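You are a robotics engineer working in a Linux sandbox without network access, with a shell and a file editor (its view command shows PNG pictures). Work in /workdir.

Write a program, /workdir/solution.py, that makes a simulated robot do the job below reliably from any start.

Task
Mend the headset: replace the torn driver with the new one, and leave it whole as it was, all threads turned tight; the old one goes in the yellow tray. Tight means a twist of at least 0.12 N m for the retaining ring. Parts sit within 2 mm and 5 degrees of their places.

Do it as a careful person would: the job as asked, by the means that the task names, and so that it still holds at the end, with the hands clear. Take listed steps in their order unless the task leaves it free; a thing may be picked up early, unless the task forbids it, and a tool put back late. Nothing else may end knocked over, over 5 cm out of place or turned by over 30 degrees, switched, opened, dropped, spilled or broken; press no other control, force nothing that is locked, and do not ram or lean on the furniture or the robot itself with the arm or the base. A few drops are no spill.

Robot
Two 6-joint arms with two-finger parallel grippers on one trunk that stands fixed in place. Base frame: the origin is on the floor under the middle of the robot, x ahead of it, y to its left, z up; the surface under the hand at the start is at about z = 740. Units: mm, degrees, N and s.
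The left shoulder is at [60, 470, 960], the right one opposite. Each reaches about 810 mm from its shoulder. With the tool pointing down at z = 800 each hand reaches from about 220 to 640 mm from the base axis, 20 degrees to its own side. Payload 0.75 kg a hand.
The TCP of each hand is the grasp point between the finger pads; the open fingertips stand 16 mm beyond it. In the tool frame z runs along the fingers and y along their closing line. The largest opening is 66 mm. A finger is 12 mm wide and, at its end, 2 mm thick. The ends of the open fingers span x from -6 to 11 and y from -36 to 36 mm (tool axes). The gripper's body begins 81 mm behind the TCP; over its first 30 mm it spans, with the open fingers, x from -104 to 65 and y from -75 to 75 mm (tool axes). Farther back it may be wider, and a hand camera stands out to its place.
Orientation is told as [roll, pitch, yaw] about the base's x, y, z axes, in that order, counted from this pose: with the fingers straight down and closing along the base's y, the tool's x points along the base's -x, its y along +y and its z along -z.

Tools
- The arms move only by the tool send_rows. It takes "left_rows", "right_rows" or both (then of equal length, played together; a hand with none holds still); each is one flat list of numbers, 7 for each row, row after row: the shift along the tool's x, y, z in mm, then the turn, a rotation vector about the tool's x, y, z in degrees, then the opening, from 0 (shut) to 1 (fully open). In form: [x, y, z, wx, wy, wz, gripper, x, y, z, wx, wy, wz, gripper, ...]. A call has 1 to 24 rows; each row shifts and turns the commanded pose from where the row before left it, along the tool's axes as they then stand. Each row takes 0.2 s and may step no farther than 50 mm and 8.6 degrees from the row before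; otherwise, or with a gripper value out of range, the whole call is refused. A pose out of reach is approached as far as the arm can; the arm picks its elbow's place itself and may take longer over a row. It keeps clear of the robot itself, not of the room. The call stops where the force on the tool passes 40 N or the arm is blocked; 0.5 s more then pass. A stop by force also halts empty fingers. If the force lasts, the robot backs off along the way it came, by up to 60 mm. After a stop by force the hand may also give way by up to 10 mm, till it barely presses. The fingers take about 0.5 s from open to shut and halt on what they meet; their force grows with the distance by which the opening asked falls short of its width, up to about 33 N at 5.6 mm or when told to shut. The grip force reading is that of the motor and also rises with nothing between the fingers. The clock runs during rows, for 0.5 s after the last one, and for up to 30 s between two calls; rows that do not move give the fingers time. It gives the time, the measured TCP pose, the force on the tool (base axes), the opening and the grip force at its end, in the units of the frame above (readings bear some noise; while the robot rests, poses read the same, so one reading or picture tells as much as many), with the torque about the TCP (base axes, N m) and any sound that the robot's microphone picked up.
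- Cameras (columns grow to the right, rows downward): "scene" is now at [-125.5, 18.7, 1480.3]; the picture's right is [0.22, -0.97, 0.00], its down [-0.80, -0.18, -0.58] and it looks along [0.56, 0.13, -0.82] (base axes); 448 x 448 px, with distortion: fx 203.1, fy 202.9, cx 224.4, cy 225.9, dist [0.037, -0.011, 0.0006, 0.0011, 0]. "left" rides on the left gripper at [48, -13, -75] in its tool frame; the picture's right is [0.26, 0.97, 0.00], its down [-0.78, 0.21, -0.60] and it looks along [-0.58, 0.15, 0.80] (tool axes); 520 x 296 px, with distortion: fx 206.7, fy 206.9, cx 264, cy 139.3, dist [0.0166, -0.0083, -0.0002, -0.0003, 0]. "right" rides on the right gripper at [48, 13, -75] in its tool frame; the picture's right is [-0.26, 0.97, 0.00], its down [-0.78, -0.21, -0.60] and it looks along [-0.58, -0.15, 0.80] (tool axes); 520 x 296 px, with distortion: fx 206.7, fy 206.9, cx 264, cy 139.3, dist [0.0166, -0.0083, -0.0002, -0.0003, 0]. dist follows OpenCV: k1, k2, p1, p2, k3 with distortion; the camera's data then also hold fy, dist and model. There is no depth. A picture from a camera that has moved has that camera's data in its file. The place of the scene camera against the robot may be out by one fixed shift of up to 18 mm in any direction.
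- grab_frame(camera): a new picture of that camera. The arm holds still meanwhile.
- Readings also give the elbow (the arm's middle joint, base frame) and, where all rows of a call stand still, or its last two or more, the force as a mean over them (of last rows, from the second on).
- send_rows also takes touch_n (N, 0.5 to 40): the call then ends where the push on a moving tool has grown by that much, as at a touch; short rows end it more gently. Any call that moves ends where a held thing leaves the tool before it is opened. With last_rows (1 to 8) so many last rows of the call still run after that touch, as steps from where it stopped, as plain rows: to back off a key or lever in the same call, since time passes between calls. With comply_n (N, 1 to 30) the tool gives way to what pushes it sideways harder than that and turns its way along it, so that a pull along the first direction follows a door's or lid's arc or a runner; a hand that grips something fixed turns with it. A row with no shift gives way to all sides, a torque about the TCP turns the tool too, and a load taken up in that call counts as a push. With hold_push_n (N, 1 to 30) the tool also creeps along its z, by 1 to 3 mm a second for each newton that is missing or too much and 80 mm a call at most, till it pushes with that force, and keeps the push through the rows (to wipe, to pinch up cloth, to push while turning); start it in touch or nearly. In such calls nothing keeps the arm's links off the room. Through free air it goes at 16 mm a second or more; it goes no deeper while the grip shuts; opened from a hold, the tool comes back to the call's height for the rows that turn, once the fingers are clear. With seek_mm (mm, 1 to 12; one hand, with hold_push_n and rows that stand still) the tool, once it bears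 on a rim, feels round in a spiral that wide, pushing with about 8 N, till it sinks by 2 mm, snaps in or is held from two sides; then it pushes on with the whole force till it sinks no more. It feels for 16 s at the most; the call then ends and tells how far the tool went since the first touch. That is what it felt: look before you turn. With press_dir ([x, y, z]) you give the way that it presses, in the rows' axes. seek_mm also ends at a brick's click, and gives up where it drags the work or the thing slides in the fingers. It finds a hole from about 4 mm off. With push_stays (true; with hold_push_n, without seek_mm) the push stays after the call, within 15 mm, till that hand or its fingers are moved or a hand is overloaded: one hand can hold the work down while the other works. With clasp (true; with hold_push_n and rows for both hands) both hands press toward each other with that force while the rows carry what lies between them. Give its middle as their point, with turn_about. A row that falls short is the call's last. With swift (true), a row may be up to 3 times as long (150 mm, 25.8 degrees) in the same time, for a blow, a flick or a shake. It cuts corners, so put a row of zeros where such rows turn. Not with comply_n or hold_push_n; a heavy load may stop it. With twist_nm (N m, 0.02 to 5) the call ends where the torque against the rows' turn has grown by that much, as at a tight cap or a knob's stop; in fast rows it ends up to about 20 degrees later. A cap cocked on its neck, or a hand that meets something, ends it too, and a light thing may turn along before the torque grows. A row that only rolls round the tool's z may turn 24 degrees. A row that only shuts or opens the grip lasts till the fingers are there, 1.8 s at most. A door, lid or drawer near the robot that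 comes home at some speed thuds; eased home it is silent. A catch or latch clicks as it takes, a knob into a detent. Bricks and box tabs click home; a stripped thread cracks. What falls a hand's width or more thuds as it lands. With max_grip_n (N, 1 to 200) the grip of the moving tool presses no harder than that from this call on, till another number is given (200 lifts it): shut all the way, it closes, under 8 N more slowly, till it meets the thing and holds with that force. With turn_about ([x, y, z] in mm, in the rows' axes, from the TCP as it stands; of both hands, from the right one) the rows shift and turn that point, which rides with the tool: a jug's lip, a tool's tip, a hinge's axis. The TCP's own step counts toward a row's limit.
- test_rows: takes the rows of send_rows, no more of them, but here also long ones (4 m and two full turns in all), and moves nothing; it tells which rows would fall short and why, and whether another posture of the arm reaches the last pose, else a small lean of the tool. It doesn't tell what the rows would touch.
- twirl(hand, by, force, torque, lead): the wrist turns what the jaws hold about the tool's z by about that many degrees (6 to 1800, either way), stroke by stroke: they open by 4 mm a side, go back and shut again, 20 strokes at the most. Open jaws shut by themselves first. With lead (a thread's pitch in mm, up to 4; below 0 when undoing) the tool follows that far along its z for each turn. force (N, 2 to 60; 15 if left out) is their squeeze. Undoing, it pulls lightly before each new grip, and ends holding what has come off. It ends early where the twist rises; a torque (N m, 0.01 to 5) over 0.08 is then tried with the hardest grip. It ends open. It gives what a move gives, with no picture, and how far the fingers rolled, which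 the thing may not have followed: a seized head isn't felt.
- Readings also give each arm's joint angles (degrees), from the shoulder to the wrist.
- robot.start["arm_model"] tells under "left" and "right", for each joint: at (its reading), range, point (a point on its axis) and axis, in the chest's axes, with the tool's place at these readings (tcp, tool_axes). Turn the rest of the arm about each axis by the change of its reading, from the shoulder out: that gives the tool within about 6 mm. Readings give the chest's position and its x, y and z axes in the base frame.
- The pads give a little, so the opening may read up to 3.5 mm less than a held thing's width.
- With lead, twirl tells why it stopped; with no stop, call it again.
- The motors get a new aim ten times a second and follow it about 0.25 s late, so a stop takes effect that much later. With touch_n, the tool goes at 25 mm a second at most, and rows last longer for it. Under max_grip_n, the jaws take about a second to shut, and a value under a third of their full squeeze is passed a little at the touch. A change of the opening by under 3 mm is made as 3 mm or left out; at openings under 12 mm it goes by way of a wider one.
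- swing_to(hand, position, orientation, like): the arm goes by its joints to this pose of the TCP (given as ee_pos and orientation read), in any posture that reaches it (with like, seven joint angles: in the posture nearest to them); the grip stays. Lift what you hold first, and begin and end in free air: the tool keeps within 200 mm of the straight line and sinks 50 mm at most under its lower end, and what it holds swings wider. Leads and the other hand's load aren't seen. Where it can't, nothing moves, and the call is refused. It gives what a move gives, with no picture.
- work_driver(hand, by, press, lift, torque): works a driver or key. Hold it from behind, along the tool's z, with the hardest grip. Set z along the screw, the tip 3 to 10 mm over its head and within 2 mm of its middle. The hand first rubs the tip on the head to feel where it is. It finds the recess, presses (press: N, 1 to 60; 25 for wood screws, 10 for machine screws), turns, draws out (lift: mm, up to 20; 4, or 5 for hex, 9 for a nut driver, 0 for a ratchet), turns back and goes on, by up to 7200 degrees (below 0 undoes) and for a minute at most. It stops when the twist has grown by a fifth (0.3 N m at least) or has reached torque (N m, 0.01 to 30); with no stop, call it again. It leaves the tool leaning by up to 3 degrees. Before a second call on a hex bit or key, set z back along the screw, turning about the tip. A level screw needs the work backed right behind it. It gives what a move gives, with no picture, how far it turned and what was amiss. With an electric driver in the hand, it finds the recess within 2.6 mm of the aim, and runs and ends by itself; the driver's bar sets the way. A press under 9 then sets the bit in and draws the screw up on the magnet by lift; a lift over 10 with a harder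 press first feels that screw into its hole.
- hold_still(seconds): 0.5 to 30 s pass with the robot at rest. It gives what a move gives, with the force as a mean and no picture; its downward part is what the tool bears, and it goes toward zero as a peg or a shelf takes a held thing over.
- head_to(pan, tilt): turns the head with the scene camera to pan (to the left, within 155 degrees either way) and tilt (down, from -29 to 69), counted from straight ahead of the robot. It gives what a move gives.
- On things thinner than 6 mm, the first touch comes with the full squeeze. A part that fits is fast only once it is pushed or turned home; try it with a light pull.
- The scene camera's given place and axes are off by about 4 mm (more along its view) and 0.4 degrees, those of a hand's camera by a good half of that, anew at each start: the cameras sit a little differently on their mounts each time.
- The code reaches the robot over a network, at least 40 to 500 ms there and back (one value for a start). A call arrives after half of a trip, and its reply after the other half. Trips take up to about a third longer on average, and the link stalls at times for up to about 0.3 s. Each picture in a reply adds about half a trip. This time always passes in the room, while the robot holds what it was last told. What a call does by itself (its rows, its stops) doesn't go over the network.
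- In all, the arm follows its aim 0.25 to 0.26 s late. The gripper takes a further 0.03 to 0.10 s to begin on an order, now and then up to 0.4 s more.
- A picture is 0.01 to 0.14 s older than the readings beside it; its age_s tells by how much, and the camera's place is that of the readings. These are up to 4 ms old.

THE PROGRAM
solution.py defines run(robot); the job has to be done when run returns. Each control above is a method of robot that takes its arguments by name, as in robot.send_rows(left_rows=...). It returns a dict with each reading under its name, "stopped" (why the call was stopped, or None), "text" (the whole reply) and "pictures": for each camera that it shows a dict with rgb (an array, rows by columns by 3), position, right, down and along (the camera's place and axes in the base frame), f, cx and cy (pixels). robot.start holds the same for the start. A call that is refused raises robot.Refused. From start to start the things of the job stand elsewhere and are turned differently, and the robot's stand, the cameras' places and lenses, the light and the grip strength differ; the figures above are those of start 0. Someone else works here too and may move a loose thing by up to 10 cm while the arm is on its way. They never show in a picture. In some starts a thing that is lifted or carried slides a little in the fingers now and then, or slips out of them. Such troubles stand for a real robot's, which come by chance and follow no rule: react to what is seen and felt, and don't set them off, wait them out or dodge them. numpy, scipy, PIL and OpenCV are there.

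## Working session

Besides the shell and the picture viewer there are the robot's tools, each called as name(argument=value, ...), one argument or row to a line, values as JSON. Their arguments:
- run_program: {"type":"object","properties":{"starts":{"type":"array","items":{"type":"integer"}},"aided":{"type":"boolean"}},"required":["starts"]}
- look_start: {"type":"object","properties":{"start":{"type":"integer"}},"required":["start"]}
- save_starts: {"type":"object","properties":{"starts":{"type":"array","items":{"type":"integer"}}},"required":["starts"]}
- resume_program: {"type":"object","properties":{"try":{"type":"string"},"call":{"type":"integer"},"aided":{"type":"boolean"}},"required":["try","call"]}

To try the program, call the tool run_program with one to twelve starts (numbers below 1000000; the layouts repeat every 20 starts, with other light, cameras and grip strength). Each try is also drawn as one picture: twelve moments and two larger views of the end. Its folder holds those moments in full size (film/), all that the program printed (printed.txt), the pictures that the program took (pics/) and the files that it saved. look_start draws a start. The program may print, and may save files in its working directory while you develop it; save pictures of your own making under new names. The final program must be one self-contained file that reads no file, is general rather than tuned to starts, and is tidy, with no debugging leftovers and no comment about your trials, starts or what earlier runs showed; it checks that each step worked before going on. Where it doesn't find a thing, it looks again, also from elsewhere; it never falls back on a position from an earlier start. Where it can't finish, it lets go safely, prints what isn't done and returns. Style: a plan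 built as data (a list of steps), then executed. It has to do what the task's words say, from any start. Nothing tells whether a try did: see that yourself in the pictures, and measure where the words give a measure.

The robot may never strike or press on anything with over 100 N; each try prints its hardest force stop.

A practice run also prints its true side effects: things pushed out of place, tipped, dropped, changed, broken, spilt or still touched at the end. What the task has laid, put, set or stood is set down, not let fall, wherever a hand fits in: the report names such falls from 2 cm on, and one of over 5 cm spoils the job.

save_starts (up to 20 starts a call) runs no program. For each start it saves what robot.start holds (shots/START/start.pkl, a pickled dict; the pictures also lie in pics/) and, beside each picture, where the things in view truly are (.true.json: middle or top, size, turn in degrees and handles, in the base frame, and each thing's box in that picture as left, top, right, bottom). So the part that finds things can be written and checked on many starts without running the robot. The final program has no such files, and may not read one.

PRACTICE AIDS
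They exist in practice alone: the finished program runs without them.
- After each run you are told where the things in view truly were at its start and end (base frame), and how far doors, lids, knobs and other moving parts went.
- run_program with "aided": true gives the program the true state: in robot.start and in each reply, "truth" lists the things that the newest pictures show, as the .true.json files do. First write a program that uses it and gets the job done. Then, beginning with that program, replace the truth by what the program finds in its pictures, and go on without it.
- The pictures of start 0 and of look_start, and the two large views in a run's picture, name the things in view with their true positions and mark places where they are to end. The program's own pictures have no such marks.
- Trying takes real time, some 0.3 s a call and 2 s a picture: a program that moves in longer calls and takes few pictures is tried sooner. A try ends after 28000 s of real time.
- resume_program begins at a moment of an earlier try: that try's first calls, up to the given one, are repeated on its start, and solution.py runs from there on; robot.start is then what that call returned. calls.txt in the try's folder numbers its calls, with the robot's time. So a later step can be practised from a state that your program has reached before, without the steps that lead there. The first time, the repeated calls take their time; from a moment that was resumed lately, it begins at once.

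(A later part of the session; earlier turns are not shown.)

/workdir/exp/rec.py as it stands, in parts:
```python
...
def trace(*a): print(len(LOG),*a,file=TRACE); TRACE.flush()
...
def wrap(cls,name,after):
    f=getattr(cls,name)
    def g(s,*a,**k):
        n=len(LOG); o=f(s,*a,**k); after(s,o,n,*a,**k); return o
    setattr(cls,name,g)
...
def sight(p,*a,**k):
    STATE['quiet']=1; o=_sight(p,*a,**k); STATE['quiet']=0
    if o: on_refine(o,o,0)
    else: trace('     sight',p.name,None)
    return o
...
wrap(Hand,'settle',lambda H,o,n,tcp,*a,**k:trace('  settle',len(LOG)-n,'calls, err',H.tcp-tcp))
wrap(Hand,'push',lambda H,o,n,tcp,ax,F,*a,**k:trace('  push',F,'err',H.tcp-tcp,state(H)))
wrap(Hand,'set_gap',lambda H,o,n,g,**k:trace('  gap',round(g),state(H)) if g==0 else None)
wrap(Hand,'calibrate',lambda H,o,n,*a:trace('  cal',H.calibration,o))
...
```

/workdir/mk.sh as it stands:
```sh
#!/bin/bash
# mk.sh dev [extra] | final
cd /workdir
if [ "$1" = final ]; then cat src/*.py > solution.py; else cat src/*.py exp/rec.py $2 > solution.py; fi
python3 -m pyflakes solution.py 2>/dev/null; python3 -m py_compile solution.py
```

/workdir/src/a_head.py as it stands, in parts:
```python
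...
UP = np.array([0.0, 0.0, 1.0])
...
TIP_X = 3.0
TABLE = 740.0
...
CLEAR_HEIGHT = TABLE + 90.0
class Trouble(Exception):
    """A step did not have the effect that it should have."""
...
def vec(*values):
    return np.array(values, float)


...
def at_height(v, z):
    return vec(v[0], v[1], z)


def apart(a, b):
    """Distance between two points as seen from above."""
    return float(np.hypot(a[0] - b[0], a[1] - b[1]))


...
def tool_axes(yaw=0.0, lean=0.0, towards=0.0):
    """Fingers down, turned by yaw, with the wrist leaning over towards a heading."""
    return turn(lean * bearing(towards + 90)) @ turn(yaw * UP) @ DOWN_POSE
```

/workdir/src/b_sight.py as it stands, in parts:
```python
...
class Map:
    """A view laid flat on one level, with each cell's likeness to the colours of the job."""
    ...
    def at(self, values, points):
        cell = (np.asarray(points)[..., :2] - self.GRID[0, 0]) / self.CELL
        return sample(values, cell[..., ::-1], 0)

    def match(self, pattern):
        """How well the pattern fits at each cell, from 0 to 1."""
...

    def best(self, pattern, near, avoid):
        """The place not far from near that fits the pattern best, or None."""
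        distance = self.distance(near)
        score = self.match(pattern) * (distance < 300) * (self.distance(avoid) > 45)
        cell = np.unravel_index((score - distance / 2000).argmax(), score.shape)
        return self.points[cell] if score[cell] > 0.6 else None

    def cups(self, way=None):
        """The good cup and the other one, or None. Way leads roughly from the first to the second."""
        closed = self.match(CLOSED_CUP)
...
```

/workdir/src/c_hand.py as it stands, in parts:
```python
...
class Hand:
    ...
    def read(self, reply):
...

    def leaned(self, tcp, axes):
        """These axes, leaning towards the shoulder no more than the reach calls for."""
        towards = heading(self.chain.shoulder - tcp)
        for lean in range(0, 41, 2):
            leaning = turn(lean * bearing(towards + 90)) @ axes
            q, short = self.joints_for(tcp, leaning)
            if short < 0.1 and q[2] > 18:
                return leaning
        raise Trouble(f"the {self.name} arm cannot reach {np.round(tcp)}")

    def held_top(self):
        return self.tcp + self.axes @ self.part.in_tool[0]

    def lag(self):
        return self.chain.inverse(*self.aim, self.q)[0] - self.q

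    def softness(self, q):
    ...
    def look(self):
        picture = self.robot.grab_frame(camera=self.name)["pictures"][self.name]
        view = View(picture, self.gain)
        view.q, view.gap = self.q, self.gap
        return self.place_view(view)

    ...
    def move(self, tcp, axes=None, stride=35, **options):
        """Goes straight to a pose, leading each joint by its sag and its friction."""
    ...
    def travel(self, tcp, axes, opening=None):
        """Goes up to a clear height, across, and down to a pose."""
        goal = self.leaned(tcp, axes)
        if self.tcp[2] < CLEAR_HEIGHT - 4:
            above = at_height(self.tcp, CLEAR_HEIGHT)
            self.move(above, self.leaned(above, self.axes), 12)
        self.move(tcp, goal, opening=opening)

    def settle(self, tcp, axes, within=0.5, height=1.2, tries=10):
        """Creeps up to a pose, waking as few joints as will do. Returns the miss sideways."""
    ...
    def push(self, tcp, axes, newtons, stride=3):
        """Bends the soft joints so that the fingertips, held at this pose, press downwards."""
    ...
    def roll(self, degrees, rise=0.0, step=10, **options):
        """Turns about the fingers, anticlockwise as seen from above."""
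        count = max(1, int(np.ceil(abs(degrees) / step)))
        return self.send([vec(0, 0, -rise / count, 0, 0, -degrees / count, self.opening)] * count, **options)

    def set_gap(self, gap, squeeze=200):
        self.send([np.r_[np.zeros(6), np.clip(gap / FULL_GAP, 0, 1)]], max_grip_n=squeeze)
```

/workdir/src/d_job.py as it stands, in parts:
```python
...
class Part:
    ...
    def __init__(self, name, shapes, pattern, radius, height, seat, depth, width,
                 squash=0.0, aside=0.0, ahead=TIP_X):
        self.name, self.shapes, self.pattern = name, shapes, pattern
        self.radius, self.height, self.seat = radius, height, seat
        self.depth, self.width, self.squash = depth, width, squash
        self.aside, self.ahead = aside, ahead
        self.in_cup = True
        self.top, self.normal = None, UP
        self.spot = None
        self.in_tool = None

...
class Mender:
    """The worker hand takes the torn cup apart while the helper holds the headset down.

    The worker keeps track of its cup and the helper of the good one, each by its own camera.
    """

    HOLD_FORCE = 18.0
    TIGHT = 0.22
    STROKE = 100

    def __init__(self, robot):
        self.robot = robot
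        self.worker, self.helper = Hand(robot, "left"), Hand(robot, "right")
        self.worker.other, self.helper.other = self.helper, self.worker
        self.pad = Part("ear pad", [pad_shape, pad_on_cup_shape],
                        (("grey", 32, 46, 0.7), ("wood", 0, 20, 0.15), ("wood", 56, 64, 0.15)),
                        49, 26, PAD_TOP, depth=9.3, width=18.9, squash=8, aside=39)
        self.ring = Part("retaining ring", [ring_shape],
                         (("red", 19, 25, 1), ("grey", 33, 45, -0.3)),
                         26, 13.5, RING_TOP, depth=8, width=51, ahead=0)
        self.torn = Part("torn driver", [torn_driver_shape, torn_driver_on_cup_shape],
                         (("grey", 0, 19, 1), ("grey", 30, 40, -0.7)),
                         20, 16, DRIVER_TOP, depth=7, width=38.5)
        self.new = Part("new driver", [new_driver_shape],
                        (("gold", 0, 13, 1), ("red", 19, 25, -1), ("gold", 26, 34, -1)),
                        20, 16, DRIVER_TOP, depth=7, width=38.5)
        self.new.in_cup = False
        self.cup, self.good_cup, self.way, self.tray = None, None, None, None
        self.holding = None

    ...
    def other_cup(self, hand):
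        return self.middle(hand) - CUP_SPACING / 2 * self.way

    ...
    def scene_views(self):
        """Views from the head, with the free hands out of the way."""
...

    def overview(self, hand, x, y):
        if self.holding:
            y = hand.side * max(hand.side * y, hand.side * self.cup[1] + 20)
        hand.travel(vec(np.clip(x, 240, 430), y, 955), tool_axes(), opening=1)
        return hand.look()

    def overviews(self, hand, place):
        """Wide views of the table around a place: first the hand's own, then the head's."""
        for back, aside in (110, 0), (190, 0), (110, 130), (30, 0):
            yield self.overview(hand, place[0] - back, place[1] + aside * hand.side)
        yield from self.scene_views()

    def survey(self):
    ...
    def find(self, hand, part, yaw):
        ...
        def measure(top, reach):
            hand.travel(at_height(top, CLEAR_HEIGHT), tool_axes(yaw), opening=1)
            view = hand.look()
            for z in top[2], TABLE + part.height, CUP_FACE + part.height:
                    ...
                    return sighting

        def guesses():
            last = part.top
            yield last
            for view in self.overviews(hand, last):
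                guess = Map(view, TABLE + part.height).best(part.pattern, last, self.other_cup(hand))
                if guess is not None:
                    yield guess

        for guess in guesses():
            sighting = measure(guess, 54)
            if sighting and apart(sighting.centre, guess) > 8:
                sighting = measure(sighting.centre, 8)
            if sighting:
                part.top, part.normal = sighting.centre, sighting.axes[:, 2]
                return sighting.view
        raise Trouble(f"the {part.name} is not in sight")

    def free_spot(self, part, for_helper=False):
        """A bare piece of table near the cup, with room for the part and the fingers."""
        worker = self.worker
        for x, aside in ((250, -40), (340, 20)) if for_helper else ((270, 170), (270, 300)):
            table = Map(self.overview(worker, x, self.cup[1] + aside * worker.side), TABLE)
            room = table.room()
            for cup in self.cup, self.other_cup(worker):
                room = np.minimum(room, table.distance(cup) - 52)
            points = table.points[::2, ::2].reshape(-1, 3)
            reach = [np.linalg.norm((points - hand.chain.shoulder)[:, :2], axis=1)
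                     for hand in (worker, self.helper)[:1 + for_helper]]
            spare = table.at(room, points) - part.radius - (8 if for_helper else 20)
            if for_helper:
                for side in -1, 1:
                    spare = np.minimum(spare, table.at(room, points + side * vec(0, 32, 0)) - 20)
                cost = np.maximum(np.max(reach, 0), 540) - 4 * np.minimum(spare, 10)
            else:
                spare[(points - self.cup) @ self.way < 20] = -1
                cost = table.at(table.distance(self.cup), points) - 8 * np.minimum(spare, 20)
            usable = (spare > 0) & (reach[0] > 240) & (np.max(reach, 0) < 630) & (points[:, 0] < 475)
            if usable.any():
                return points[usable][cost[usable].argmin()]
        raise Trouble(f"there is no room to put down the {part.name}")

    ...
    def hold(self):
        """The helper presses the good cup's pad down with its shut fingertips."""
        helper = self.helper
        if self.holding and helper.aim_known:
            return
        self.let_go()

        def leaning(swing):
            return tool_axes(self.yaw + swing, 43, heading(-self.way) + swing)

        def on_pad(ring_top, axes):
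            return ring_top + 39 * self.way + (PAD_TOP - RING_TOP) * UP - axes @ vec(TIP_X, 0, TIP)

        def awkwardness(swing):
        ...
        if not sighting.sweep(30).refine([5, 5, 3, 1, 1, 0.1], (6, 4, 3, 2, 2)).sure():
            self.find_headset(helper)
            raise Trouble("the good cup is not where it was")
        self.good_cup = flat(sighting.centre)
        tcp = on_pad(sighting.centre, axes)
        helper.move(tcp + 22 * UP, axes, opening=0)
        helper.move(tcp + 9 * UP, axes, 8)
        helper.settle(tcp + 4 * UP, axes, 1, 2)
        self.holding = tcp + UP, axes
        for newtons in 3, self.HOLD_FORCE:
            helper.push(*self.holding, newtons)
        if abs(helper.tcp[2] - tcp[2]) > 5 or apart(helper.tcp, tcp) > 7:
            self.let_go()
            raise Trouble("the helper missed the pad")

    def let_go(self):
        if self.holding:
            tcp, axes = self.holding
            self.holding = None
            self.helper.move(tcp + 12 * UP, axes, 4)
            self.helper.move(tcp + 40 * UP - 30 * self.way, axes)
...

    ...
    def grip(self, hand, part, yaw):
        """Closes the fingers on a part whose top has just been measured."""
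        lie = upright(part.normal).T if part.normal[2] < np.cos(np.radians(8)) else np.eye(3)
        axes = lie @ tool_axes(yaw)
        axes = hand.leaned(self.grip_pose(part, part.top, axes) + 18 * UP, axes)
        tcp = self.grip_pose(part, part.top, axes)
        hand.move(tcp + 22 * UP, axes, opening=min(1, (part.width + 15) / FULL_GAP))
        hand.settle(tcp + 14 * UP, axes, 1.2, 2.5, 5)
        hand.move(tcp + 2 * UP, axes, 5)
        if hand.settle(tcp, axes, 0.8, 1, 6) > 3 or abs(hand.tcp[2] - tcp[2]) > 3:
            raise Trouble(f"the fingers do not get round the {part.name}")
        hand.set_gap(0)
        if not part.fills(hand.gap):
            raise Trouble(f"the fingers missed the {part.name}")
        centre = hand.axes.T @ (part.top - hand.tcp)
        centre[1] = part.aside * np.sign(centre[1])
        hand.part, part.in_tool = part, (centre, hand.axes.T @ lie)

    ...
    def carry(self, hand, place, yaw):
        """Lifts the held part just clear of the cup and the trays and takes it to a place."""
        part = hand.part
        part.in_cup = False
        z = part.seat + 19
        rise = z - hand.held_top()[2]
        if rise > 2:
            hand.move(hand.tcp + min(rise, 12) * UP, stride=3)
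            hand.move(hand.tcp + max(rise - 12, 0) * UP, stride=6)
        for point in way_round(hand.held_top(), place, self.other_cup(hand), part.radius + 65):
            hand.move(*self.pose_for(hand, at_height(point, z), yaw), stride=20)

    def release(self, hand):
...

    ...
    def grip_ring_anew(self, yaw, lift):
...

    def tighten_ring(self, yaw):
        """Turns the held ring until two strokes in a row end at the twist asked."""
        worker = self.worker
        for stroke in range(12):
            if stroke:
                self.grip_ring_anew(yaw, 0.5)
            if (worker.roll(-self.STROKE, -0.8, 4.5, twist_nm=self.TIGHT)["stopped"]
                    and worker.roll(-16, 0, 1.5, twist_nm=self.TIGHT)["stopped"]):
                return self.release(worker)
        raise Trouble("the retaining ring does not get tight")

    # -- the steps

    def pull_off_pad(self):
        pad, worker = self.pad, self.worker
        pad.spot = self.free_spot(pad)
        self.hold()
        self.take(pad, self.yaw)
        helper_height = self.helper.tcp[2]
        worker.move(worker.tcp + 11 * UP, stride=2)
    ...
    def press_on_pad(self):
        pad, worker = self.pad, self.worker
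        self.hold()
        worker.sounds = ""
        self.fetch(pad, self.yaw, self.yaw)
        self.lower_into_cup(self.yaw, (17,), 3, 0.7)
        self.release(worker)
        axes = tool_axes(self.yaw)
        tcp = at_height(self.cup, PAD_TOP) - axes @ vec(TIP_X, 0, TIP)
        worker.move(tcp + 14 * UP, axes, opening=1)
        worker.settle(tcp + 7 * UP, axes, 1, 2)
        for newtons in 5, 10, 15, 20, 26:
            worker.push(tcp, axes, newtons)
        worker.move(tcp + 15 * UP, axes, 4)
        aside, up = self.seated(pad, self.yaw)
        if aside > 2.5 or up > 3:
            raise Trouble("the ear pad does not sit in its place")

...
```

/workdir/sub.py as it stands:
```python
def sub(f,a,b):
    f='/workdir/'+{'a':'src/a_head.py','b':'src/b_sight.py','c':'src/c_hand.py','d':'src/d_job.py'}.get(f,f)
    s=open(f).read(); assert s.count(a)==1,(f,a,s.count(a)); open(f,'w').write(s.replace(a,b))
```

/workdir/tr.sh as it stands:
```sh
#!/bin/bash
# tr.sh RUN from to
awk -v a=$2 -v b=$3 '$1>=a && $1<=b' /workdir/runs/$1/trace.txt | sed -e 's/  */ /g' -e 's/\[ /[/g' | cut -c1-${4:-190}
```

```bash
cd /workdir && python3 - <<'E'
from sub import sub
# --- sight: several candidates
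sub('b','''    def best(self, pattern, near, avoid):
        """The place not far from near that fits the pattern best, or None."""
        distance = self.distance(near)
        score = self.match(pattern) * (distance < 300) * (self.distance(avoid) > 45)
        cell = np.unravel_index((score - distance / 2000).argmax(), score.shape)
        return self.points[cell] if score[cell] > 0.6 else None
''','''    def best(self, pattern, near, avoid):
        """The place not far from near, and not at one to avoid, that fits best, or None."""
        distance = self.distance(near)
        score = self.match(pattern) * (distance < 300)
        for place, radius in avoid:
            score *= self.distance(place) > radius
        cell = np.unravel_index((score - distance / 2000).argmax(), score.shape)
        return self.points[cell] if score[cell] > 0.55 else None
''')
sub('d','''    def overview(self, hand, x, y):
        if self.holding:
            y = hand.side * max(hand.side * y, hand.side * self.cup[1] + 20)
        hand.travel(vec(np.clip(x, 240, 430), y, 955), tool_axes(), opening=1)
        return hand.look()

    def overviews(self, hand, place):
        """Wide views of the table around a place: first the hand's own, then the head's."""
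        for back, aside in (110, 0), (190, 0), (110, 130), (30, 0):
            yield self.overview(hand, place[0] - back, place[1] + aside * hand.side)
        yield from self.scene_views()
''','''    def overview(self, hand, x, y, lean=0):
        if self.holding:
            y = hand.side * max(hand.side * y, hand.side * self.cup[1] + 20)
        hand.travel(vec(np.clip(x, 240, 430), y, 955), tool_axes(0, lean), opening=1)
        return hand.look()

    def overviews(self, hand, place):
        """Wide views of the table around a place: first the hand's own, then the head's."""
        for back, aside, lean in (110, 0, 0), (110, 0, 20), (110, 130, 10), (20, 0, 0):
            yield self.overview(hand, place[0] - back, place[1] + aside * hand.side, lean)
        yield from self.scene_views()
''')
s=open('src/d_job.py').read()
a=s.index('        def guesses():'); b=s.index('    def free_spot')
s=s[:a]+'''        def guesses():
            last, avoid = part.top, [(self.other_cup(hand), 55)]
            yield last
            for view in self.overviews(hand, last):
                table, tried = Map(view, TABLE + part.height), []
                while len(tried) < 2 and (guess := table.best(part.pattern, last, avoid + tried)) is not None:
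                    tried.append((guess, 35))
                    yield guess

        for guess in guesses():
            if hand.reaches(at_height(guess, CLEAR_HEIGHT), tool_axes(yaw)) is None:
                continue
            sighting = measure(guess, 54)
            if sighting and apart(sighting.centre, guess) > 8:
                sighting = measure(sighting.centre, 8)
            if sighting:
                part.top, part.normal = sighting.centre, sighting.axes[:, 2]
                return sighting.view
        raise Trouble(f"the {part.name} is not in sight")

'''+s[b:]
open('src/d_job.py','w').write(s)
sub('c','''    def leaned(self, tcp, axes):
        """These axes, leaning towards the shoulder no more than the reach calls for."""
        towards''','''    def reaches(self, tcp, axes):
        """These axes, leaning towards the shoulder no more than the reach calls for, or None."""
        towards''')
sub('c','''                return leaning
        raise Trouble(f"the {self.name} arm cannot reach {np.round(tcp)}")
''','''                return leaning
        return None

    def leaned(self, tcp, axes):
        leaning = self.reaches(tcp, axes)
        if leaning is None:
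            raise Trouble(f"the {self.name} arm cannot reach {np.round(tcp)}")
        return leaning
''')
sub('d','''                cost = table.at(table.distance(self.cup), points) - 8 * np.minimum(spare, 20)
''','''                cost = (table.at(table.distance(self.cup), points) - 8 * np.minimum(spare, 20)
                        + 2 * np.maximum(340 - reach[0], 0))
''')
# hold
sub('d','''        if self.holding and helper.aim_known:
            return
''','''        if self.holding and self.press_down():
            return
''')
sub('d','''        self.holding = tcp + UP, axes
        for newtons in 3, self.HOLD_FORCE:
            helper.push(*self.holding, newtons)
        if abs(helper.tcp[2] - tcp[2]) > 5 or apart(helper.tcp, tcp) > 7:
            self.let_go()
            raise Trouble("the helper missed the pad")
''','''        self.holding = tcp + UP, axes
        helper.push(*self.holding, 3)
        if not self.press_down():
            self.let_go()
            raise Trouble("the helper missed the pad")

    def press_down(self):
        """Brings the helper's push to its full force. Returns whether it rests on the pad."""
        tcp, axes = self.holding
        self.helper.push(tcp, axes, self.HOLD_FORCE)
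        return -6 < self.helper.tcp[2] - tcp[2] < 4 and apart(self.helper.tcp, tcp) < 7
''')
sub('d','''        hand.settle(tcp + 14 * UP, axes, 1.2, 2.5, 5)
        hand.move(tcp + 2 * UP, axes, 5)
        if hand.settle(tcp, axes, 0.8, 1, 6) > 3 or abs(hand.tcp[2] - tcp[2]) > 3:
            raise Trouble(f"the fingers do not get round the {part.name}")
        hand.set_gap(0)
''','''        hand.settle(tcp + 14 * UP, axes, 1.2, 2.5, 6)
        if not part.in_cup:
            sighting = part.sight(hand.look(), part.top, lie, 6)
            if sighting is None or apart(sighting.centre, part.top) > 4:
                raise Trouble(f"the {part.name} is not where it was")
        hand.move(tcp + 2 * UP, axes, 5)
        if hand.settle(tcp, axes, 0.8, 1, 8) > 3 or abs(hand.tcp[2] - tcp[2]) > 3:
            raise Trouble(f"the fingers do not get round the {part.name}")
        hand.set_gap(0, 200 if part.in_cup else part.squeeze)
''')
sub('d','''                 squash=0.0, aside=0.0, ahead=TIP_X):''','''                 squash=0.0, squeeze=200, aside=0.0, ahead=TIP_X):''')
sub('d','''        self.depth, self.width, self.squash = depth, width, squash
''','''        self.depth, self.width, self.squash, self.squeeze = depth, width, squash, squeeze
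''')
sub('d','squash=8, aside=39)','squash=8, squeeze=7, aside=39)')
sub('d','z = part.seat + 19','z = part.seat + 22')
sub('d','''    TIGHT = 0.22
''','''    TIGHT = 0.23
''')
s=open('src/d_job.py').read()
a=s.index('    def tighten_ring'); b=s.index('    # -- the steps')
s=s[:a]+'''    def tighten_ring(self, yaw):
        """Turns the held ring, in ever smaller steps, until the twist has grown to tight."""
        worker, twists, extra = self.worker, [], [0.0]
        for stroke in range(8):
            if stroke:
                self.hold()
                self.grip_ring_anew(yaw, 0.5)
            left = self.STROKE
            while left > 3:
                step = min(left, np.clip(70 * (self.TIGHT - extra[-1]), 4, 20))
                left -= step
                stopped = worker.roll(-step, -0.008 * step, twist_nm=0.7)["stopped"]
                twists.append(worker.twist)
                extra.append(worker.twist - min(np.median(twists[:4]), 0.14))
                if stopped or extra[-1] > 1.7 * self.TIGHT or np.mean(extra[-2:]) > self.TIGHT:
                    return self.release(worker)
        raise Trouble("the retaining ring does not get tight")

'''+s[b:]
open('src/d_job.py','w').write(s)
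sub('d','''        for newtons in 5, 10, 15, 20, 26:
            worker.push(tcp, axes, newtons)
''','''        for newtons in 5, 10, 15, 20, 25, 30:
            worker.push(tcp, axes, newtons)
            if "click" in worker.sounds:
                break
''')
sub('exp/rec.py',"wrap(Hand,'push'","wrap(Hand,'move',lambda H,o,n,tcp,*a,**k:trace('  move',H.name[0],'to',tcp.round(0),'err',(H.tcp-tcp).round(1)))\nwrap(Hand,'push'")
sub('exp/rec.py',"wrap(Hand,'set_gap',lambda H,o,n,g,**k","wrap(Hand,'set_gap',lambda H,o,n,g,*a,**k")
E
./mk.sh dev
```

```text
(no output)
```

run_program(
  starts=[3,1,14,9],
  aided=true,
)

```text
start 3: the program ran to its end; ended at 500 s after 458 calls; force stops 0; side effects: none; picture: runs/014_start3/film.png
truly, at the start (base frame, mm): studio headset middle [413.0, 36.0, 753.0], turned -94.0 degrees; new driver middle [424.0, 265.0, 754.0], turned -78.0 degrees; good driver middle [342.0, -21.0, 767.0], turned -94.0 degrees; retaining ring middle [350.0, 102.0, 771.0], turned -94.0 degrees; ear pad middle [350.0, 102.0, 777.0], turned -94.0 degrees; retaining ring middle [342.0, -21.0, 771.0], turned -94.0 degrees; ear pad middle [342.0, -21.0, 777.0], turned -94.0 degrees; torn driver middle [350.0, 102.0, 767.0], turned -94.0 degrees; scrap top [392.0, -200.0, 744.0], turned -97.0 degrees; yellow tray middle [392.0, -200.0, 754.0], turned -97.0 degrees; blue spares tray middle [424.0, 265.0, 745.0], turned -78.0 degrees; headset leaflet middle [734.0, 50.0, 873.0], turned -77.0 degrees
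truly, at the end (base frame, mm): studio headset middle [414.0, 38.0, 753.0], turned -93.0 degrees; new driver middle [351.0, 103.0, 767.0], turned -158.0 degrees; good driver middle [344.0, -20.0, 767.0], turned -93.0 degrees; retaining ring middle [351.0, 103.0, 771.0], turned 128.0 degrees; ear pad middle [285.0, 210.0, 753.0], turned -95.0 degrees; retaining ring middle [344.0, -20.0, 771.0], turned -93.0 degrees; ear pad middle [344.0, -20.0, 777.0], turned -93.0 degrees; torn driver middle [390.0, -201.0, 752.0], turned -98.0 degrees; scrap top [392.0, -200.0, 744.0], turned -97.0 degrees; blue spares tray middle [423.0, 266.0, 745.0], turned -78.0 degrees; yellow tray middle [392.0, -200.0, 754.0], turned -97.0 degrees; orange plug middle [301.0, -621.0, 746.0], turned 0.0 degrees; orange plug middle [341.0, -621.0, 746.0], turned 0.0 degrees; red plug middle [375.0, -621.0, 746.0], turned 0.0 degrees; red plug middle [415.0, -621.0, 746.0], turned 0.0 degrees; yellow plug middle [449.0, -621.0, 746.0], turned 0.0 degrees
1 done: find the headset and the trays
10 done: calibrate the working arm
18 done: calibrate the helping arm
46 done: pull off the ear pad
87 done: unscrew the retaining ring
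119 done: take out the torn driver
155 done: put the torn driver in the yellow tray
196 done: seat the new driver
247 done: screw the retaining ring tight
287 trouble (press the ear pad on): the ear pad does not sit in its place
308 trouble (press the ear pad on): the fingers do not get round the ear pad
327 trouble (press the ear pad on): the fingers do not get round the ear pad
427 trouble (press the ear pad on): the ear pad does not go in
451 trouble (press the ear pad on): the ear pad is not where it was
458 done: take the hands away
458 not done: press the ear pad on

start 1: the program ran to its end; ended at 596 s after 468 calls; force stops 1, the hardest at 40 N; side effects: none; picture: runs/014_start1/film.png
truly, at the start (base frame, mm): studio headset middle [506.0, -45.0, 753.0], turned -98.0 degrees; new driver middle [469.0, 218.0, 754.0], turned -112.0 degrees; good driver middle [431.0, -98.0, 767.0], turned -98.0 degrees; retaining ring middle [448.0, 25.0, 771.0], turned -98.0 degrees; ear pad middle [448.0, 25.0, 777.0], turned -98.0 degrees; retaining ring middle [431.0, -98.0, 771.0], turned -98.0 degrees; ear pad middle [431.0, -98.0, 777.0], turned -98.0 degrees; torn driver middle [448.0, 25.0, 767.0], turned -98.0 degrees; scrap top [523.0, -299.0, 744.0], turned -110.0 degrees; blue spares tray middle [469.0, 218.0, 745.0], turned -112.0 degrees; yellow tray middle [523.0, -299.0, 754.0], turned -110.0 degrees
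truly, at the end (base frame, mm): studio headset middle [504.0, -46.0, 753.0], turned -97.0 degrees; new driver middle [445.0, 23.0, 767.0], turned 166.0 degrees; good driver middle [430.0, -100.0, 767.0], turned -97.0 degrees; retaining ring middle [445.0, 23.0, 771.0], turned 67.0 degrees; ear pad middle [446.0, 27.0, 779.0], turned -97.0 degrees; retaining ring middle [430.0, -100.0, 771.0], turned -97.0 degrees; ear pad middle [430.0, -100.0, 777.0], turned -97.0 degrees; torn driver middle [521.0, -297.0, 752.0], turned -119.0 degrees; scrap top [523.0, -299.0, 744.0], turned -110.0 degrees; blue spares tray middle [469.0, 218.0, 745.0], turned -112.0 degrees; yellow tray middle [523.0, -299.0, 754.0], turned -110.0 degrees; orange plug middle [351.0, -671.0, 746.0], turned 0.0 degrees; orange plug middle [391.0, -671.0, 746.0], turned 0.0 degrees; red plug middle [425.0, -671.0, 746.0], turned 0.0 degrees; red plug middle [465.0, -671.0, 746.0], turned 0.0 degrees; yellow plug middle [499.0, -671.0, 746.0], turned 0.0 degrees
1 done: find the headset and the trays
10 done: calibrate the working arm
18 done: calibrate the helping arm
45 done: pull off the ear pad
91 done: unscrew the retaining ring
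117 done: take out the torn driver
151 done: put the torn driver in the yellow tray
208 done: seat the new driver
263 trouble (screw the retaining ring tight): stopped in row 1 (left hand): the held thing left the tool; the commanded pose is now the measured one
353 done: screw the retaining ring tight
408 trouble (press the ear pad on): stopped in row 4 (left hand): the force on the tool passed its limit at 40 N (the readings are from after the stop); the commanded pose is now the measured one
418 trouble (press the ear pad on): the cup is not where it was
434 trouble (press the ear pad on): the cup is not where it was
452 trouble (press the ear pad on): the cup is not where it was
466 trouble (press the ear pad on): the cup is not where it was
468 done: take the hands away
468 not done: press the ear pad on

start 14: the program ran to its end; ended at 366 s after 308 calls; force stops 0; side effects: none; picture: runs/014_start14/film.png
truly, at the start (base frame, mm): studio headset middle [416.0, 179.0, 753.0], turned -105.0 degrees; new driver middle [444.0, 393.0, 754.0], turned -82.0 degrees; good driver middle [336.0, 136.0, 767.0], turned -105.0 degrees; retaining ring middle [367.0, 256.0, 771.0], turned -105.0 degrees; ear pad middle [367.0, 256.0, 777.0], turned -105.0 degrees; retaining ring middle [336.0, 136.0, 771.0], turned -105.0 degrees; ear pad middle [336.0, 136.0, 777.0], turned -105.0 degrees; torn driver middle [367.0, 256.0, 767.0], turned -105.0 degrees; scrap top [475.0, -85.0, 744.0], turned -125.0 degrees; yellow tray middle [475.0, -85.0, 754.0], turned -125.0 degrees; blue spares tray middle [458.0, 427.0, 745.0], turned -115.0 degrees; headset leaflet middle [723.0, 154.0, 873.0], turned -87.0 degrees
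truly, at the end (base frame, mm): studio headset middle [414.0, 179.0, 753.0], turned -104.0 degrees; new driver middle [364.0, 255.0, 767.0], turned -163.0 degrees; good driver middle [334.0, 135.0, 767.0], turned -104.0 degrees; retaining ring middle [364.0, 255.0, 772.0], turned 124.0 degrees; ear pad middle [364.0, 255.0, 777.0], turned -99.0 degrees; retaining ring middle [334.0, 135.0, 771.0], turned -104.0 degrees; ear pad middle [334.0, 135.0, 777.0], turned -104.0 degrees; torn driver middle [470.0, -86.0, 752.0], turned -136.0 degrees; scrap top [474.0, -86.0, 744.0], turned -125.0 degrees; orange plug middle [301.0, -471.0, 746.0], turned 0.0 degrees; orange plug middle [341.0, -471.0, 746.0], turned 0.0 degrees; red plug middle [375.0, -471.0, 746.0], turned 0.0 degrees; red plug middle [415.0, -471.0, 746.0], turned 0.0 degrees; yellow plug middle [449.0, -471.0, 746.0], turned 0.0 degrees; blue spares tray middle [458.0, 427.0, 745.0], turned -115.0 degrees; yellow plug middle [489.0, -471.0, 746.0], turned 0.0 degrees
1 done: find the headset and the trays
10 done: calibrate the working arm
18 done: calibrate the helping arm
45 done: pull off the ear pad
86 done: unscrew the retaining ring
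125 done: take out the torn driver
154 done: put the torn driver in the yellow tray
204 done: seat the new driver
259 done: screw the retaining ring tight
303 done: press the ear pad on
308 done: take the hands away
308 the headset is mended

start 9: the program ran to its end; ended at 394 s after 335 calls; force stops 0; side effects: none; picture: runs/014_start9/film.png
truly, at the start (base frame, mm): studio headset middle [383.0, 47.0, 753.0], turned -94.0 degrees; new driver middle [326.0, 229.0, 754.0], turned -174.0 degrees; good driver middle [313.0, -10.0, 767.0], turned -94.0 degrees; retaining ring middle [320.0, 113.0, 771.0], turned -94.0 degrees; ear pad middle [320.0, 113.0, 777.0], turned -94.0 degrees; retaining ring middle [313.0, -10.0, 771.0], turned -94.0 degrees; ear pad middle [313.0, -10.0, 777.0], turned -94.0 degrees; torn driver middle [320.0, 113.0, 767.0], turned -94.0 degrees; scrap top [335.0, -222.0, 744.0], turned -92.0 degrees; blue spares tray middle [294.0, 260.0, 745.0], turned -96.0 degrees; yellow tray middle [335.0, -222.0, 754.0], turned -92.0 degrees; headset leaflet middle [660.0, -20.0, 873.0], turned -84.0 degrees
truly, at the end (base frame, mm): studio headset middle [381.0, 48.0, 753.0], turned -93.0 degrees; new driver middle [318.0, 114.0, 767.0], turned 103.0 degrees; good driver middle [311.0, -10.0, 767.0], turned -93.0 degrees; retaining ring middle [318.0, 113.0, 771.0], turned 122.0 degrees; ear pad middle [318.0, 113.0, 777.0], turned -95.0 degrees; retaining ring middle [311.0, -10.0, 771.0], turned -93.0 degrees; ear pad middle [311.0, -10.0, 777.0], turned -93.0 degrees; torn driver middle [332.0, -221.0, 752.0], turned -99.0 degrees; scrap top [335.0, -222.0, 744.0], turned -92.0 degrees; blue spares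 tray middle [294.0, 260.0, 745.0], turned -96.0 degrees; yellow tray middle [335.0, -222.0, 754.0], turned -92.0 degrees; red plug middle [275.0, -621.0, 746.0], turned 0.0 degrees; orange plug middle [241.0, -621.0, 746.0], turned 0.0 degrees; red plug middle [315.0, -621.0, 746.0], turned 0.0 degrees; yellow plug middle [349.0, -621.0, 746.0], turned 0.0 degrees; orange plug middle [201.0, -621.0, 746.0], turned 0.0 degrees
1 done: find the headset and the trays
10 done: calibrate the working arm
18 done: calibrate the helping arm
50 done: pull off the ear pad
98 done: unscrew the retaining ring
126 done: take out the torn driver
157 done: put the torn driver in the yellow tray
227 done: seat the new driver
276 done: screw the retaining ring tight
330 done: press the ear pad on
335 done: take the hands away
335 the headset is mended
```

```bash
cd /workdir && ./tr.sh 014_start14 204 308 170 | grep -v "  move"
```

```text
204 look l [371.2 264.6 830.4] new[365,255,767]/-163/0 reta[471,547,747]/-66/0 ear[325,467,753]/-104/0 torn[470,-86,752]/-136/0
204 sight cup_face 188 0.98 [370.09 265. 764.65] [0. 0.3]
204 sight new_driver 141 0.99 [370.5 264.84 775.41] [-0.7 0.6]
204 seated new driver (0.4400872297333074, np.float64(0.05375173427694335))
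204 done: seat the new driver
205 push 18.0 err [0.22 -1.42 -0.04] r p [335.2 167.4 803.4] tilt 42.9 lag [0.09 3.08 1.36 -2.3 1.21 0.72] F [0.9 2.3 23.8] Tz -0.05 gap 0.0
206 move l to [370. 265. 830.] err [1.2 0.7 2. ]
207 look l [371.2 265.7 832. ] new[365,255,767]/-163/0 reta[471,547,747]/-66/0 ear[325,467,753]/-104/0 torn[470,-86,752]/-136/0
207 sight cup_face 188 0.97 [370.13 264.92 764.99] [-0. 0.3]
208 move l to [470. 559. 830.] err [-0.2 1.6 0.2]
209 look l [469.8 560.4 830.2] new[365,255,767]/-163/0 reta[471,547,747]/-66/0 ear[325,467,753]/-104/0 torn[470,-86,752]/-136/0
209 sight ring 113 1.0 [469.27 558.58 751.08] [0. 0.1]
210 move l to [469. 559. 781.] err [0.6 0.1 1.1]
211 settle 1 calls, err [0.84 -0.06 1.34]
212 look l [470.1 558.5 774.4] new[365,255,767]/-163/0 reta[471,547,747]/-66/0 ear[325,467,753]/-104/0 torn[470,-86,752]/-136/0
212 sight ring 109 0.97 [470.31 558.72 751.9 ] [-0.5 0.3]
213 move l to [469. 559. 761.] err [-0.2 0.3 0.7]
217 settle 4 calls, err [-0.49 -0.37 0.76]
218 gap 0 l p [468.7 558.7 760.1] tilt 0.3 lag [0.09 -1.74 0.26 0.2 -0.62 -0.19] F [1.2 1.6 0.3] Tz -0.03 gap 50.6
219 move l to [469. 559. 772.] err [0.4 -0.7 -0.6]
220 move l to [469. 558. 809.] err [2.3 0.2 0.4]
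221 move l to [370. 265. 809.] err [0. -0.7 -0.2]
222 settle 1 calls, err [0.6 0. -0.51]
223 look l [370.7 265.2 801.8] new[365,255,767]/-163/0 reta[364,256,787]/-66/0 ear[325,467,753]/-104/0 torn[470,-86,752]/-136/0
223 sight ring 86 0.9 [370.72 265.12 793.81] [0. 0.5]
223 sight cup_face 84 0.97 [370.24 264.44 764.9 ] [-0. 0.2]
227 settle 4 calls, err [0.03 0.06 0.38]
228 look l [370.2 264.6 798.1] new[365,255,767]/-163/0 reta[364,255,784]/-67/0 ear[325,467,753]/-104/0 torn[470,-86,752]/-136/0
228 sight ring 88 0.91 [370.21 264.59 789.98] [0.4 0.1]
228 sight cup_face 82 0.98 [370.17 264.72 764.41] [-0. 0.2]
229 settle 1 calls, err [0.59 -0.98 2.15]
230 push 3 err [0.23 -1.44 1.73] l p [370.4 263.3 790.2] tilt 0.5 lag [-0.18 -0.34 0.51 0.25 -0.56 -0.26] F [0.2 -1.8 2.8] Tz 0.04 gap 50.6
231 push 6 err [0.08 -0.16 -0.58] l p [370.2 264.6 787.9] tilt 0.3 lag [-0.03 -0.07 0.71 0.17 -0.28 -0.17] F [1.8 -1.4 6.8] Tz -0.07 gap 50.6
232 roll -16 yaw 84.4 l p [370.1 264.5 787.7] tilt 0.3 lag [-0.06 -0.08 0.72 0.2 -0.3 -0.82] F [0.7 -1. 6. ] Tz 0.03 gap 50.6
233 roll -16 yaw 68.1 l p [370.1 264.5 787.5] tilt 0.3 lag [-0.03 -0.1 0.72 0.13 -0.29 -0.56] F [0.9 -0.9 7.7] Tz 0.05 gap 50.6
234 roll -16 yaw 52.5 l p [370. 264.5 787.4] tilt 0.3 lag [-0.02 -0.09 0.71 0.07 -0.3 -0.42] F [1.3 -1.7 6.6] Tz 0.02 gap 50.6
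235 roll -17 yaw 35.3 l p [370. 264.5 787.1] tilt 0.3 lag [-0.04 -0.12 0.73 0.14 -0.32 -0.58] F [0.2 -0.4 5.1] Tz 0.0 gap 50.6
236 roll -19 yaw 16.6 l p [369.9 264.5 786.8] tilt 0.3 lag [-0.04 -0.13 0.7 0.11 -0.26 -0.76] F [-0.1 -0.1 8.7] Tz 0.03 gap 50.6
237 roll -16 yaw 0.4 l p [369.9 264.6 786.6] tilt 0.3 lag [0.01 -0.11 0.65 0.01 -0.19 -0.55] F [-0.9 -0.6 7. ] Tz 0.08 gap 50.6
238 push 18.0 err [-0.19 -1.22 -0.13] r p [334.8 167.6 803.3] tilt 42.9 lag [0.07 3.03 1.44 -2.32 1.13 0.64] F [0.5 0.4 23.8] Tz 0.02 gap 0.0
241 settle 1 calls, err [0.28 0.33 -0.8 ]
242 gap 0 l p [370.4 264.8 786.8] tilt 0.1 lag [0. -1.83 -0.23 0.03 -0.48 0.17] F [2.9 -3.8 -0.8] Tz 0.06 gap 50.9
243 roll -13 yaw 87.9 l p [370.5 264.7 786.8] tilt 0.0 lag [0. -1.79 -0.27 0.01 -0.39 -0.6 ] F [1.7 -0.7 -3.5] Tz 0.2 gap 50.9
244 roll -4 yaw 83.3 l p [370.5 264.8 786.7] tilt 0.1 lag [0.06 -1.77 -0.34 -0.13 -0.29 0.16] F [-0.2 -0.8 -3.2] Tz 0.11 gap 50.9
245 roll -10 yaw 73.7 l p [370.6 264.8 786.7] tilt 0.0 lag [0.05 -1.78 -0.29 -0.06 -0.35 -0.59] F [0.2 -1.8 -4.2] Tz 0.21 gap 50.9
246 roll -4 yaw 69.7 l p [370.5 264.8 786.7] tilt 0.1 lag [0.07 -1.75 -0.34 -0.14 -0.3 -0.51] F [0.8 -1.2 -5. ] Tz 0.2 gap 50.9
247 roll -4 yaw 65.3 l p [370.4 264.8 786.7] tilt 0.1 lag [0.05 -1.78 -0.27 -0.1 -0.44 -0.62] F [1.4 -0.6 -4.6] Tz 0.18 gap 50.9
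248 roll -6 yaw 59.0 l p [370.4 264.8 786.6] tilt 0.0 lag [0.04 -1.78 -0.28 -0.06 -0.41 -0.36] F [0.8 -1.2 -4.8] Tz 0.21 gap 50.9
249 roll -4 yaw 55.2 l p [370.4 264.8 786.6] tilt 0.0 lag [0.04 -1.77 -0.31 -0.06 -0.38 -0.56] F [-0.7 -1.7 -6.1] Tz 0.23 gap 50.9
250 roll -4 yaw 51.2 l p [370.5 264.7 786.5] tilt 0.1 lag [0.06 -1.73 -0.39 -0.11 -0.22 -0.5 ] F [2.6 -2.2 -3.2] Tz 0.22 gap 50.9
251 roll -4 yaw 47.0 l p [370.2 264.9 786.6] tilt 0.1 lag [0.05 -1.76 -0.3 -0.1 -0.47 -0.33] F [-3.2 1.4 -5.5] Tz 0.16 gap 50.9
252 roll -8 yaw 39.0 l p [370.3 264.8 786.6] tilt 0.0 lag [0.04 -1.75 -0.3 -0.1 -0.43 -0.47] F [1.7 -0.8 -4.4] Tz 0.29 gap 50.9
253 roll -4 yaw 35.0 l p [370.4 264.8 786.5] tilt 0.2 lag [0.11 -1.73 -0.36 -0.26 -0.3 -0.28] F [-0.3 -1.1 -4.2] Tz 0.21 gap 50.9
254 roll -4 yaw 31.4 l p [370.4 264.8 786.5] tilt 0.0 lag [0.01 -1.76 -0.29 0.02 -0.42 -0.99] F [-0.8 -0.6 -4.7] Tz 0.36 gap 50.9
256 move l to [371. 264. 807.] err [-0. 0.7 0.7]
257 move l to [371. 265. 830.] err [0.1 -0. 0.3]
258 move l to [370. 265. 830.] err [0.5 -0.4 0.5]
259 look l [370.7 264.3 830.5] new[364,255,767]/-163/0 reta[364,255,772]/124/0 ear[325,467,753]/-104/0 torn[470,-86,752]/-136/0
259 sight cup_face 189 0.99 [369.91 264.73 764.87] [0. 0.4]
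259 sight ring 113 1.0 [369.84 264.74 778.68] [-0.1 -0.1]
259 seated retaining ring (0.07479806955691658, np.float64(0.416293718233419))
259 done: screw the retaining ring tight
260 push 18.0 err [-0.2 -1.33 -0.04] r p [334.8 167.5 803.4] tilt 42.8 lag [0.06 3.03 1.51 -2.13 1.02 0.47] F [1. 0.2 23.9] Tz 0.0 gap 0.0
261 move l to [370. 265. 830.] err [-0.1 0.2 0.5]
262 look l [369.8 264.9 830.5] new[364,255,767]/-163/0 reta[364,255,772]/124/0 ear[325,467,753]/-104/0 torn[470,-86,752]/-136/0
262 sight cup_face 189 0.99 [370.08 264.56 764.17] [-0. 0.3]
263 move l to [326. 476. 830.] err [0.7 1.4 -0.7]
264 look l [326.8 476.9 829.3] new[364,255,767]/-163/0 reta[364,255,772]/124/0 ear[325,467,753]/-104/0 torn[470,-86,752]/-136/0
264 sight pad 113 0.99 [325.89 475.41 764.97] [-0.2 -1.8]
265 move l to [338. 513. 794.] err [-1.8 1.7 0.9]
270 settle 5 calls, err [-0.26 -0.12 -0.87]
271 look l [337.7 512.5 784.8] new[364,255,767]/-163/0 reta[364,255,772]/124/0 ear[325,467,753]/-104/0 torn[470,-86,752]/-136/0
271 sight pad_on_cup 52 1.0 [326.74 475.74 765.1 ] [-1.2 0.3]
272 move l to [338. 513. 774.] err [-0.2 -0.4 0.9]
274 settle 2 calls, err [0.43 -0.24 -0.21]
275 gap 0 l p [340. 513.4 771.3] tilt 0.4 lag [-0.32 -0.36 -0.11 0.65 -0.59 -0.77] F [-2.6 -1.2 2.2] Tz 0.03 gap 18.6
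276 move l to [340. 513. 783.] err [0.4 0.7 1.4]
277 move l to [340. 514. 820.] err [0.8 0.6 0.8]
278 move l to [384. 301. 818.] err [-0.6 -1.8 -0.3]
283 settle 5 calls, err [-0.32 -0.6 -0.11]
284 look l [383.8 300.6 813.2] new[364,255,767]/-163/0 reta[364,255,772]/124/0 ear[366,254,792]/-99/0 torn[470,-86,752]/-136/0
284 sight pad 39 0.66 [371.17 264.12 804.2 ] [-1.6 -2.4]
285 settle 1 calls, err [-0.28 0.3 -0.06]
286 look l [382.7 301.1 816.5] new[364,255,767]/-163/0 reta[364,255,772]/124/0 ear[364,255,795]/-99/3 torn[470,-86,752]/-136/0
286 sight pad_on_cup 28 0.74 [370.66 265.12 806.66] [-0.5 0.9]
287 settle 1 calls, err [0.17 -0.55 -0.81]
288 push 3 err [0.74 -1.06 1.87] l p [382.8 299.4 805.2] tilt 2.3 lag [-0.03 -0.32 0.47 -0.03 -0.59 0.32] F [0.8 -0.9 2.3] Tz -0.09 gap 19.2
289 push 6 err [-0.71 0.2 -1.54] l p [381.4 300.7 801.8] tilt 2.6 lag [0.03 -0.15 0.51 -0.03 -0.29 0.28] F [1.1 -0.7 3.2] Tz 0.04 gap 19.5
291 move l to [380. 301. 821.] err [0.4 -0.1 0.3]
292 move l to [373. 264. 820.] err [0. -0.3 -1.2]
293 settle 1 calls, err [-0.31 -0.4 -0.69]
294 push 5 err [-1.07 0.21 0.92] l p [371.9 264.1 806.9] tilt 0.1 lag [-0.04 0.03 0.4 -0. -0.58 -0.16] F [0. 0.3 9.3] Tz 0.07 gap 65.9
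295 push 10 err [-0.87 0.31 0.71] l p [372.1 264.2 806.7] tilt 0.1 lag [-0.01 0.62 0.85 -0.09 -0.59 -0.04] F [-1.9 -0.5 16.5] Tz 0.02 gap 65.9
296 push 15 err [-0.88 0.41 0.61] l p [372.1 264.3 806.6] tilt 0.1 lag [-0. 1.13 1.14 -0.18 -0.59 -0.03] F [-2.3 0.8 19.9] Tz -0.03 gap 65.9
297 reply send_rows ['heard: snap']
297 push 20 err [-1.41 0.76 -0.28] l p [371.6 264.6 805.7] tilt 0.0 lag [-0.01 1.65 1.2 -0.23 -0.28 0.15] F [-0.5 -2. 26.2] Tz 0.14 gap 65.9
298 push 25 err [-1.31 0.76 -0.38] l p [371.7 264.6 805.6] tilt 0.0 lag [-0. 2.14 1.52 -0.28 -0.29 0.16] F [2.7 -2.5 32.6] Tz -0.02 gap 65.9
299 push 30 err [-1.28 0.75 -0.37] l p [371.7 264.6 805.6] tilt 0.1 lag [-0.05 2.64 1.85 -0.19 -0.35 -0.1 ] F [-3.3 1.5 36.4] Tz -0.07 gap 65.9
300 move l to [373. 264. 821.] err [0.9 -0.5 1.6]
301 move l to [374. 263. 830.] err [-0.1 -0.1 0.4]
302 move l to [370. 265. 830.] err [1.6 -0.6 1.3]
303 look l [371.7 263.9 831.3] new[364,255,767]/-163/0 reta[364,255,772]/124/0 ear[364,255,777]/-99/0 torn[470,-86,752]/-136/0
303 sight closed_cup 121 0.98 [370.19 264.51 778.17] [-0.1 -0.2]
303 sight pad_on_cup 82 0.99 [370.28 264.57 789.89] [-0.2 0. ]
303 seated ear pad (0.10917596565846362, np.float64(0.020722105478967023))
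303 done: press the ear pad on
304 move r to [335. 169. 815.] err [0.7 2.2 3.9]
305 move r to [328. 140. 843.] err [0. 1. 2.3]
306 move r to [280. -350. 930.] err [1.8 -0.8 -3.2]
307 move l to [280. 350. 930.] err [1.5 -1.4 0.9]
308 move r to [280. -350. 930.] err [1.4 -1.8 -2.4]
308 done: take the hands away
308 the headset is mended
```

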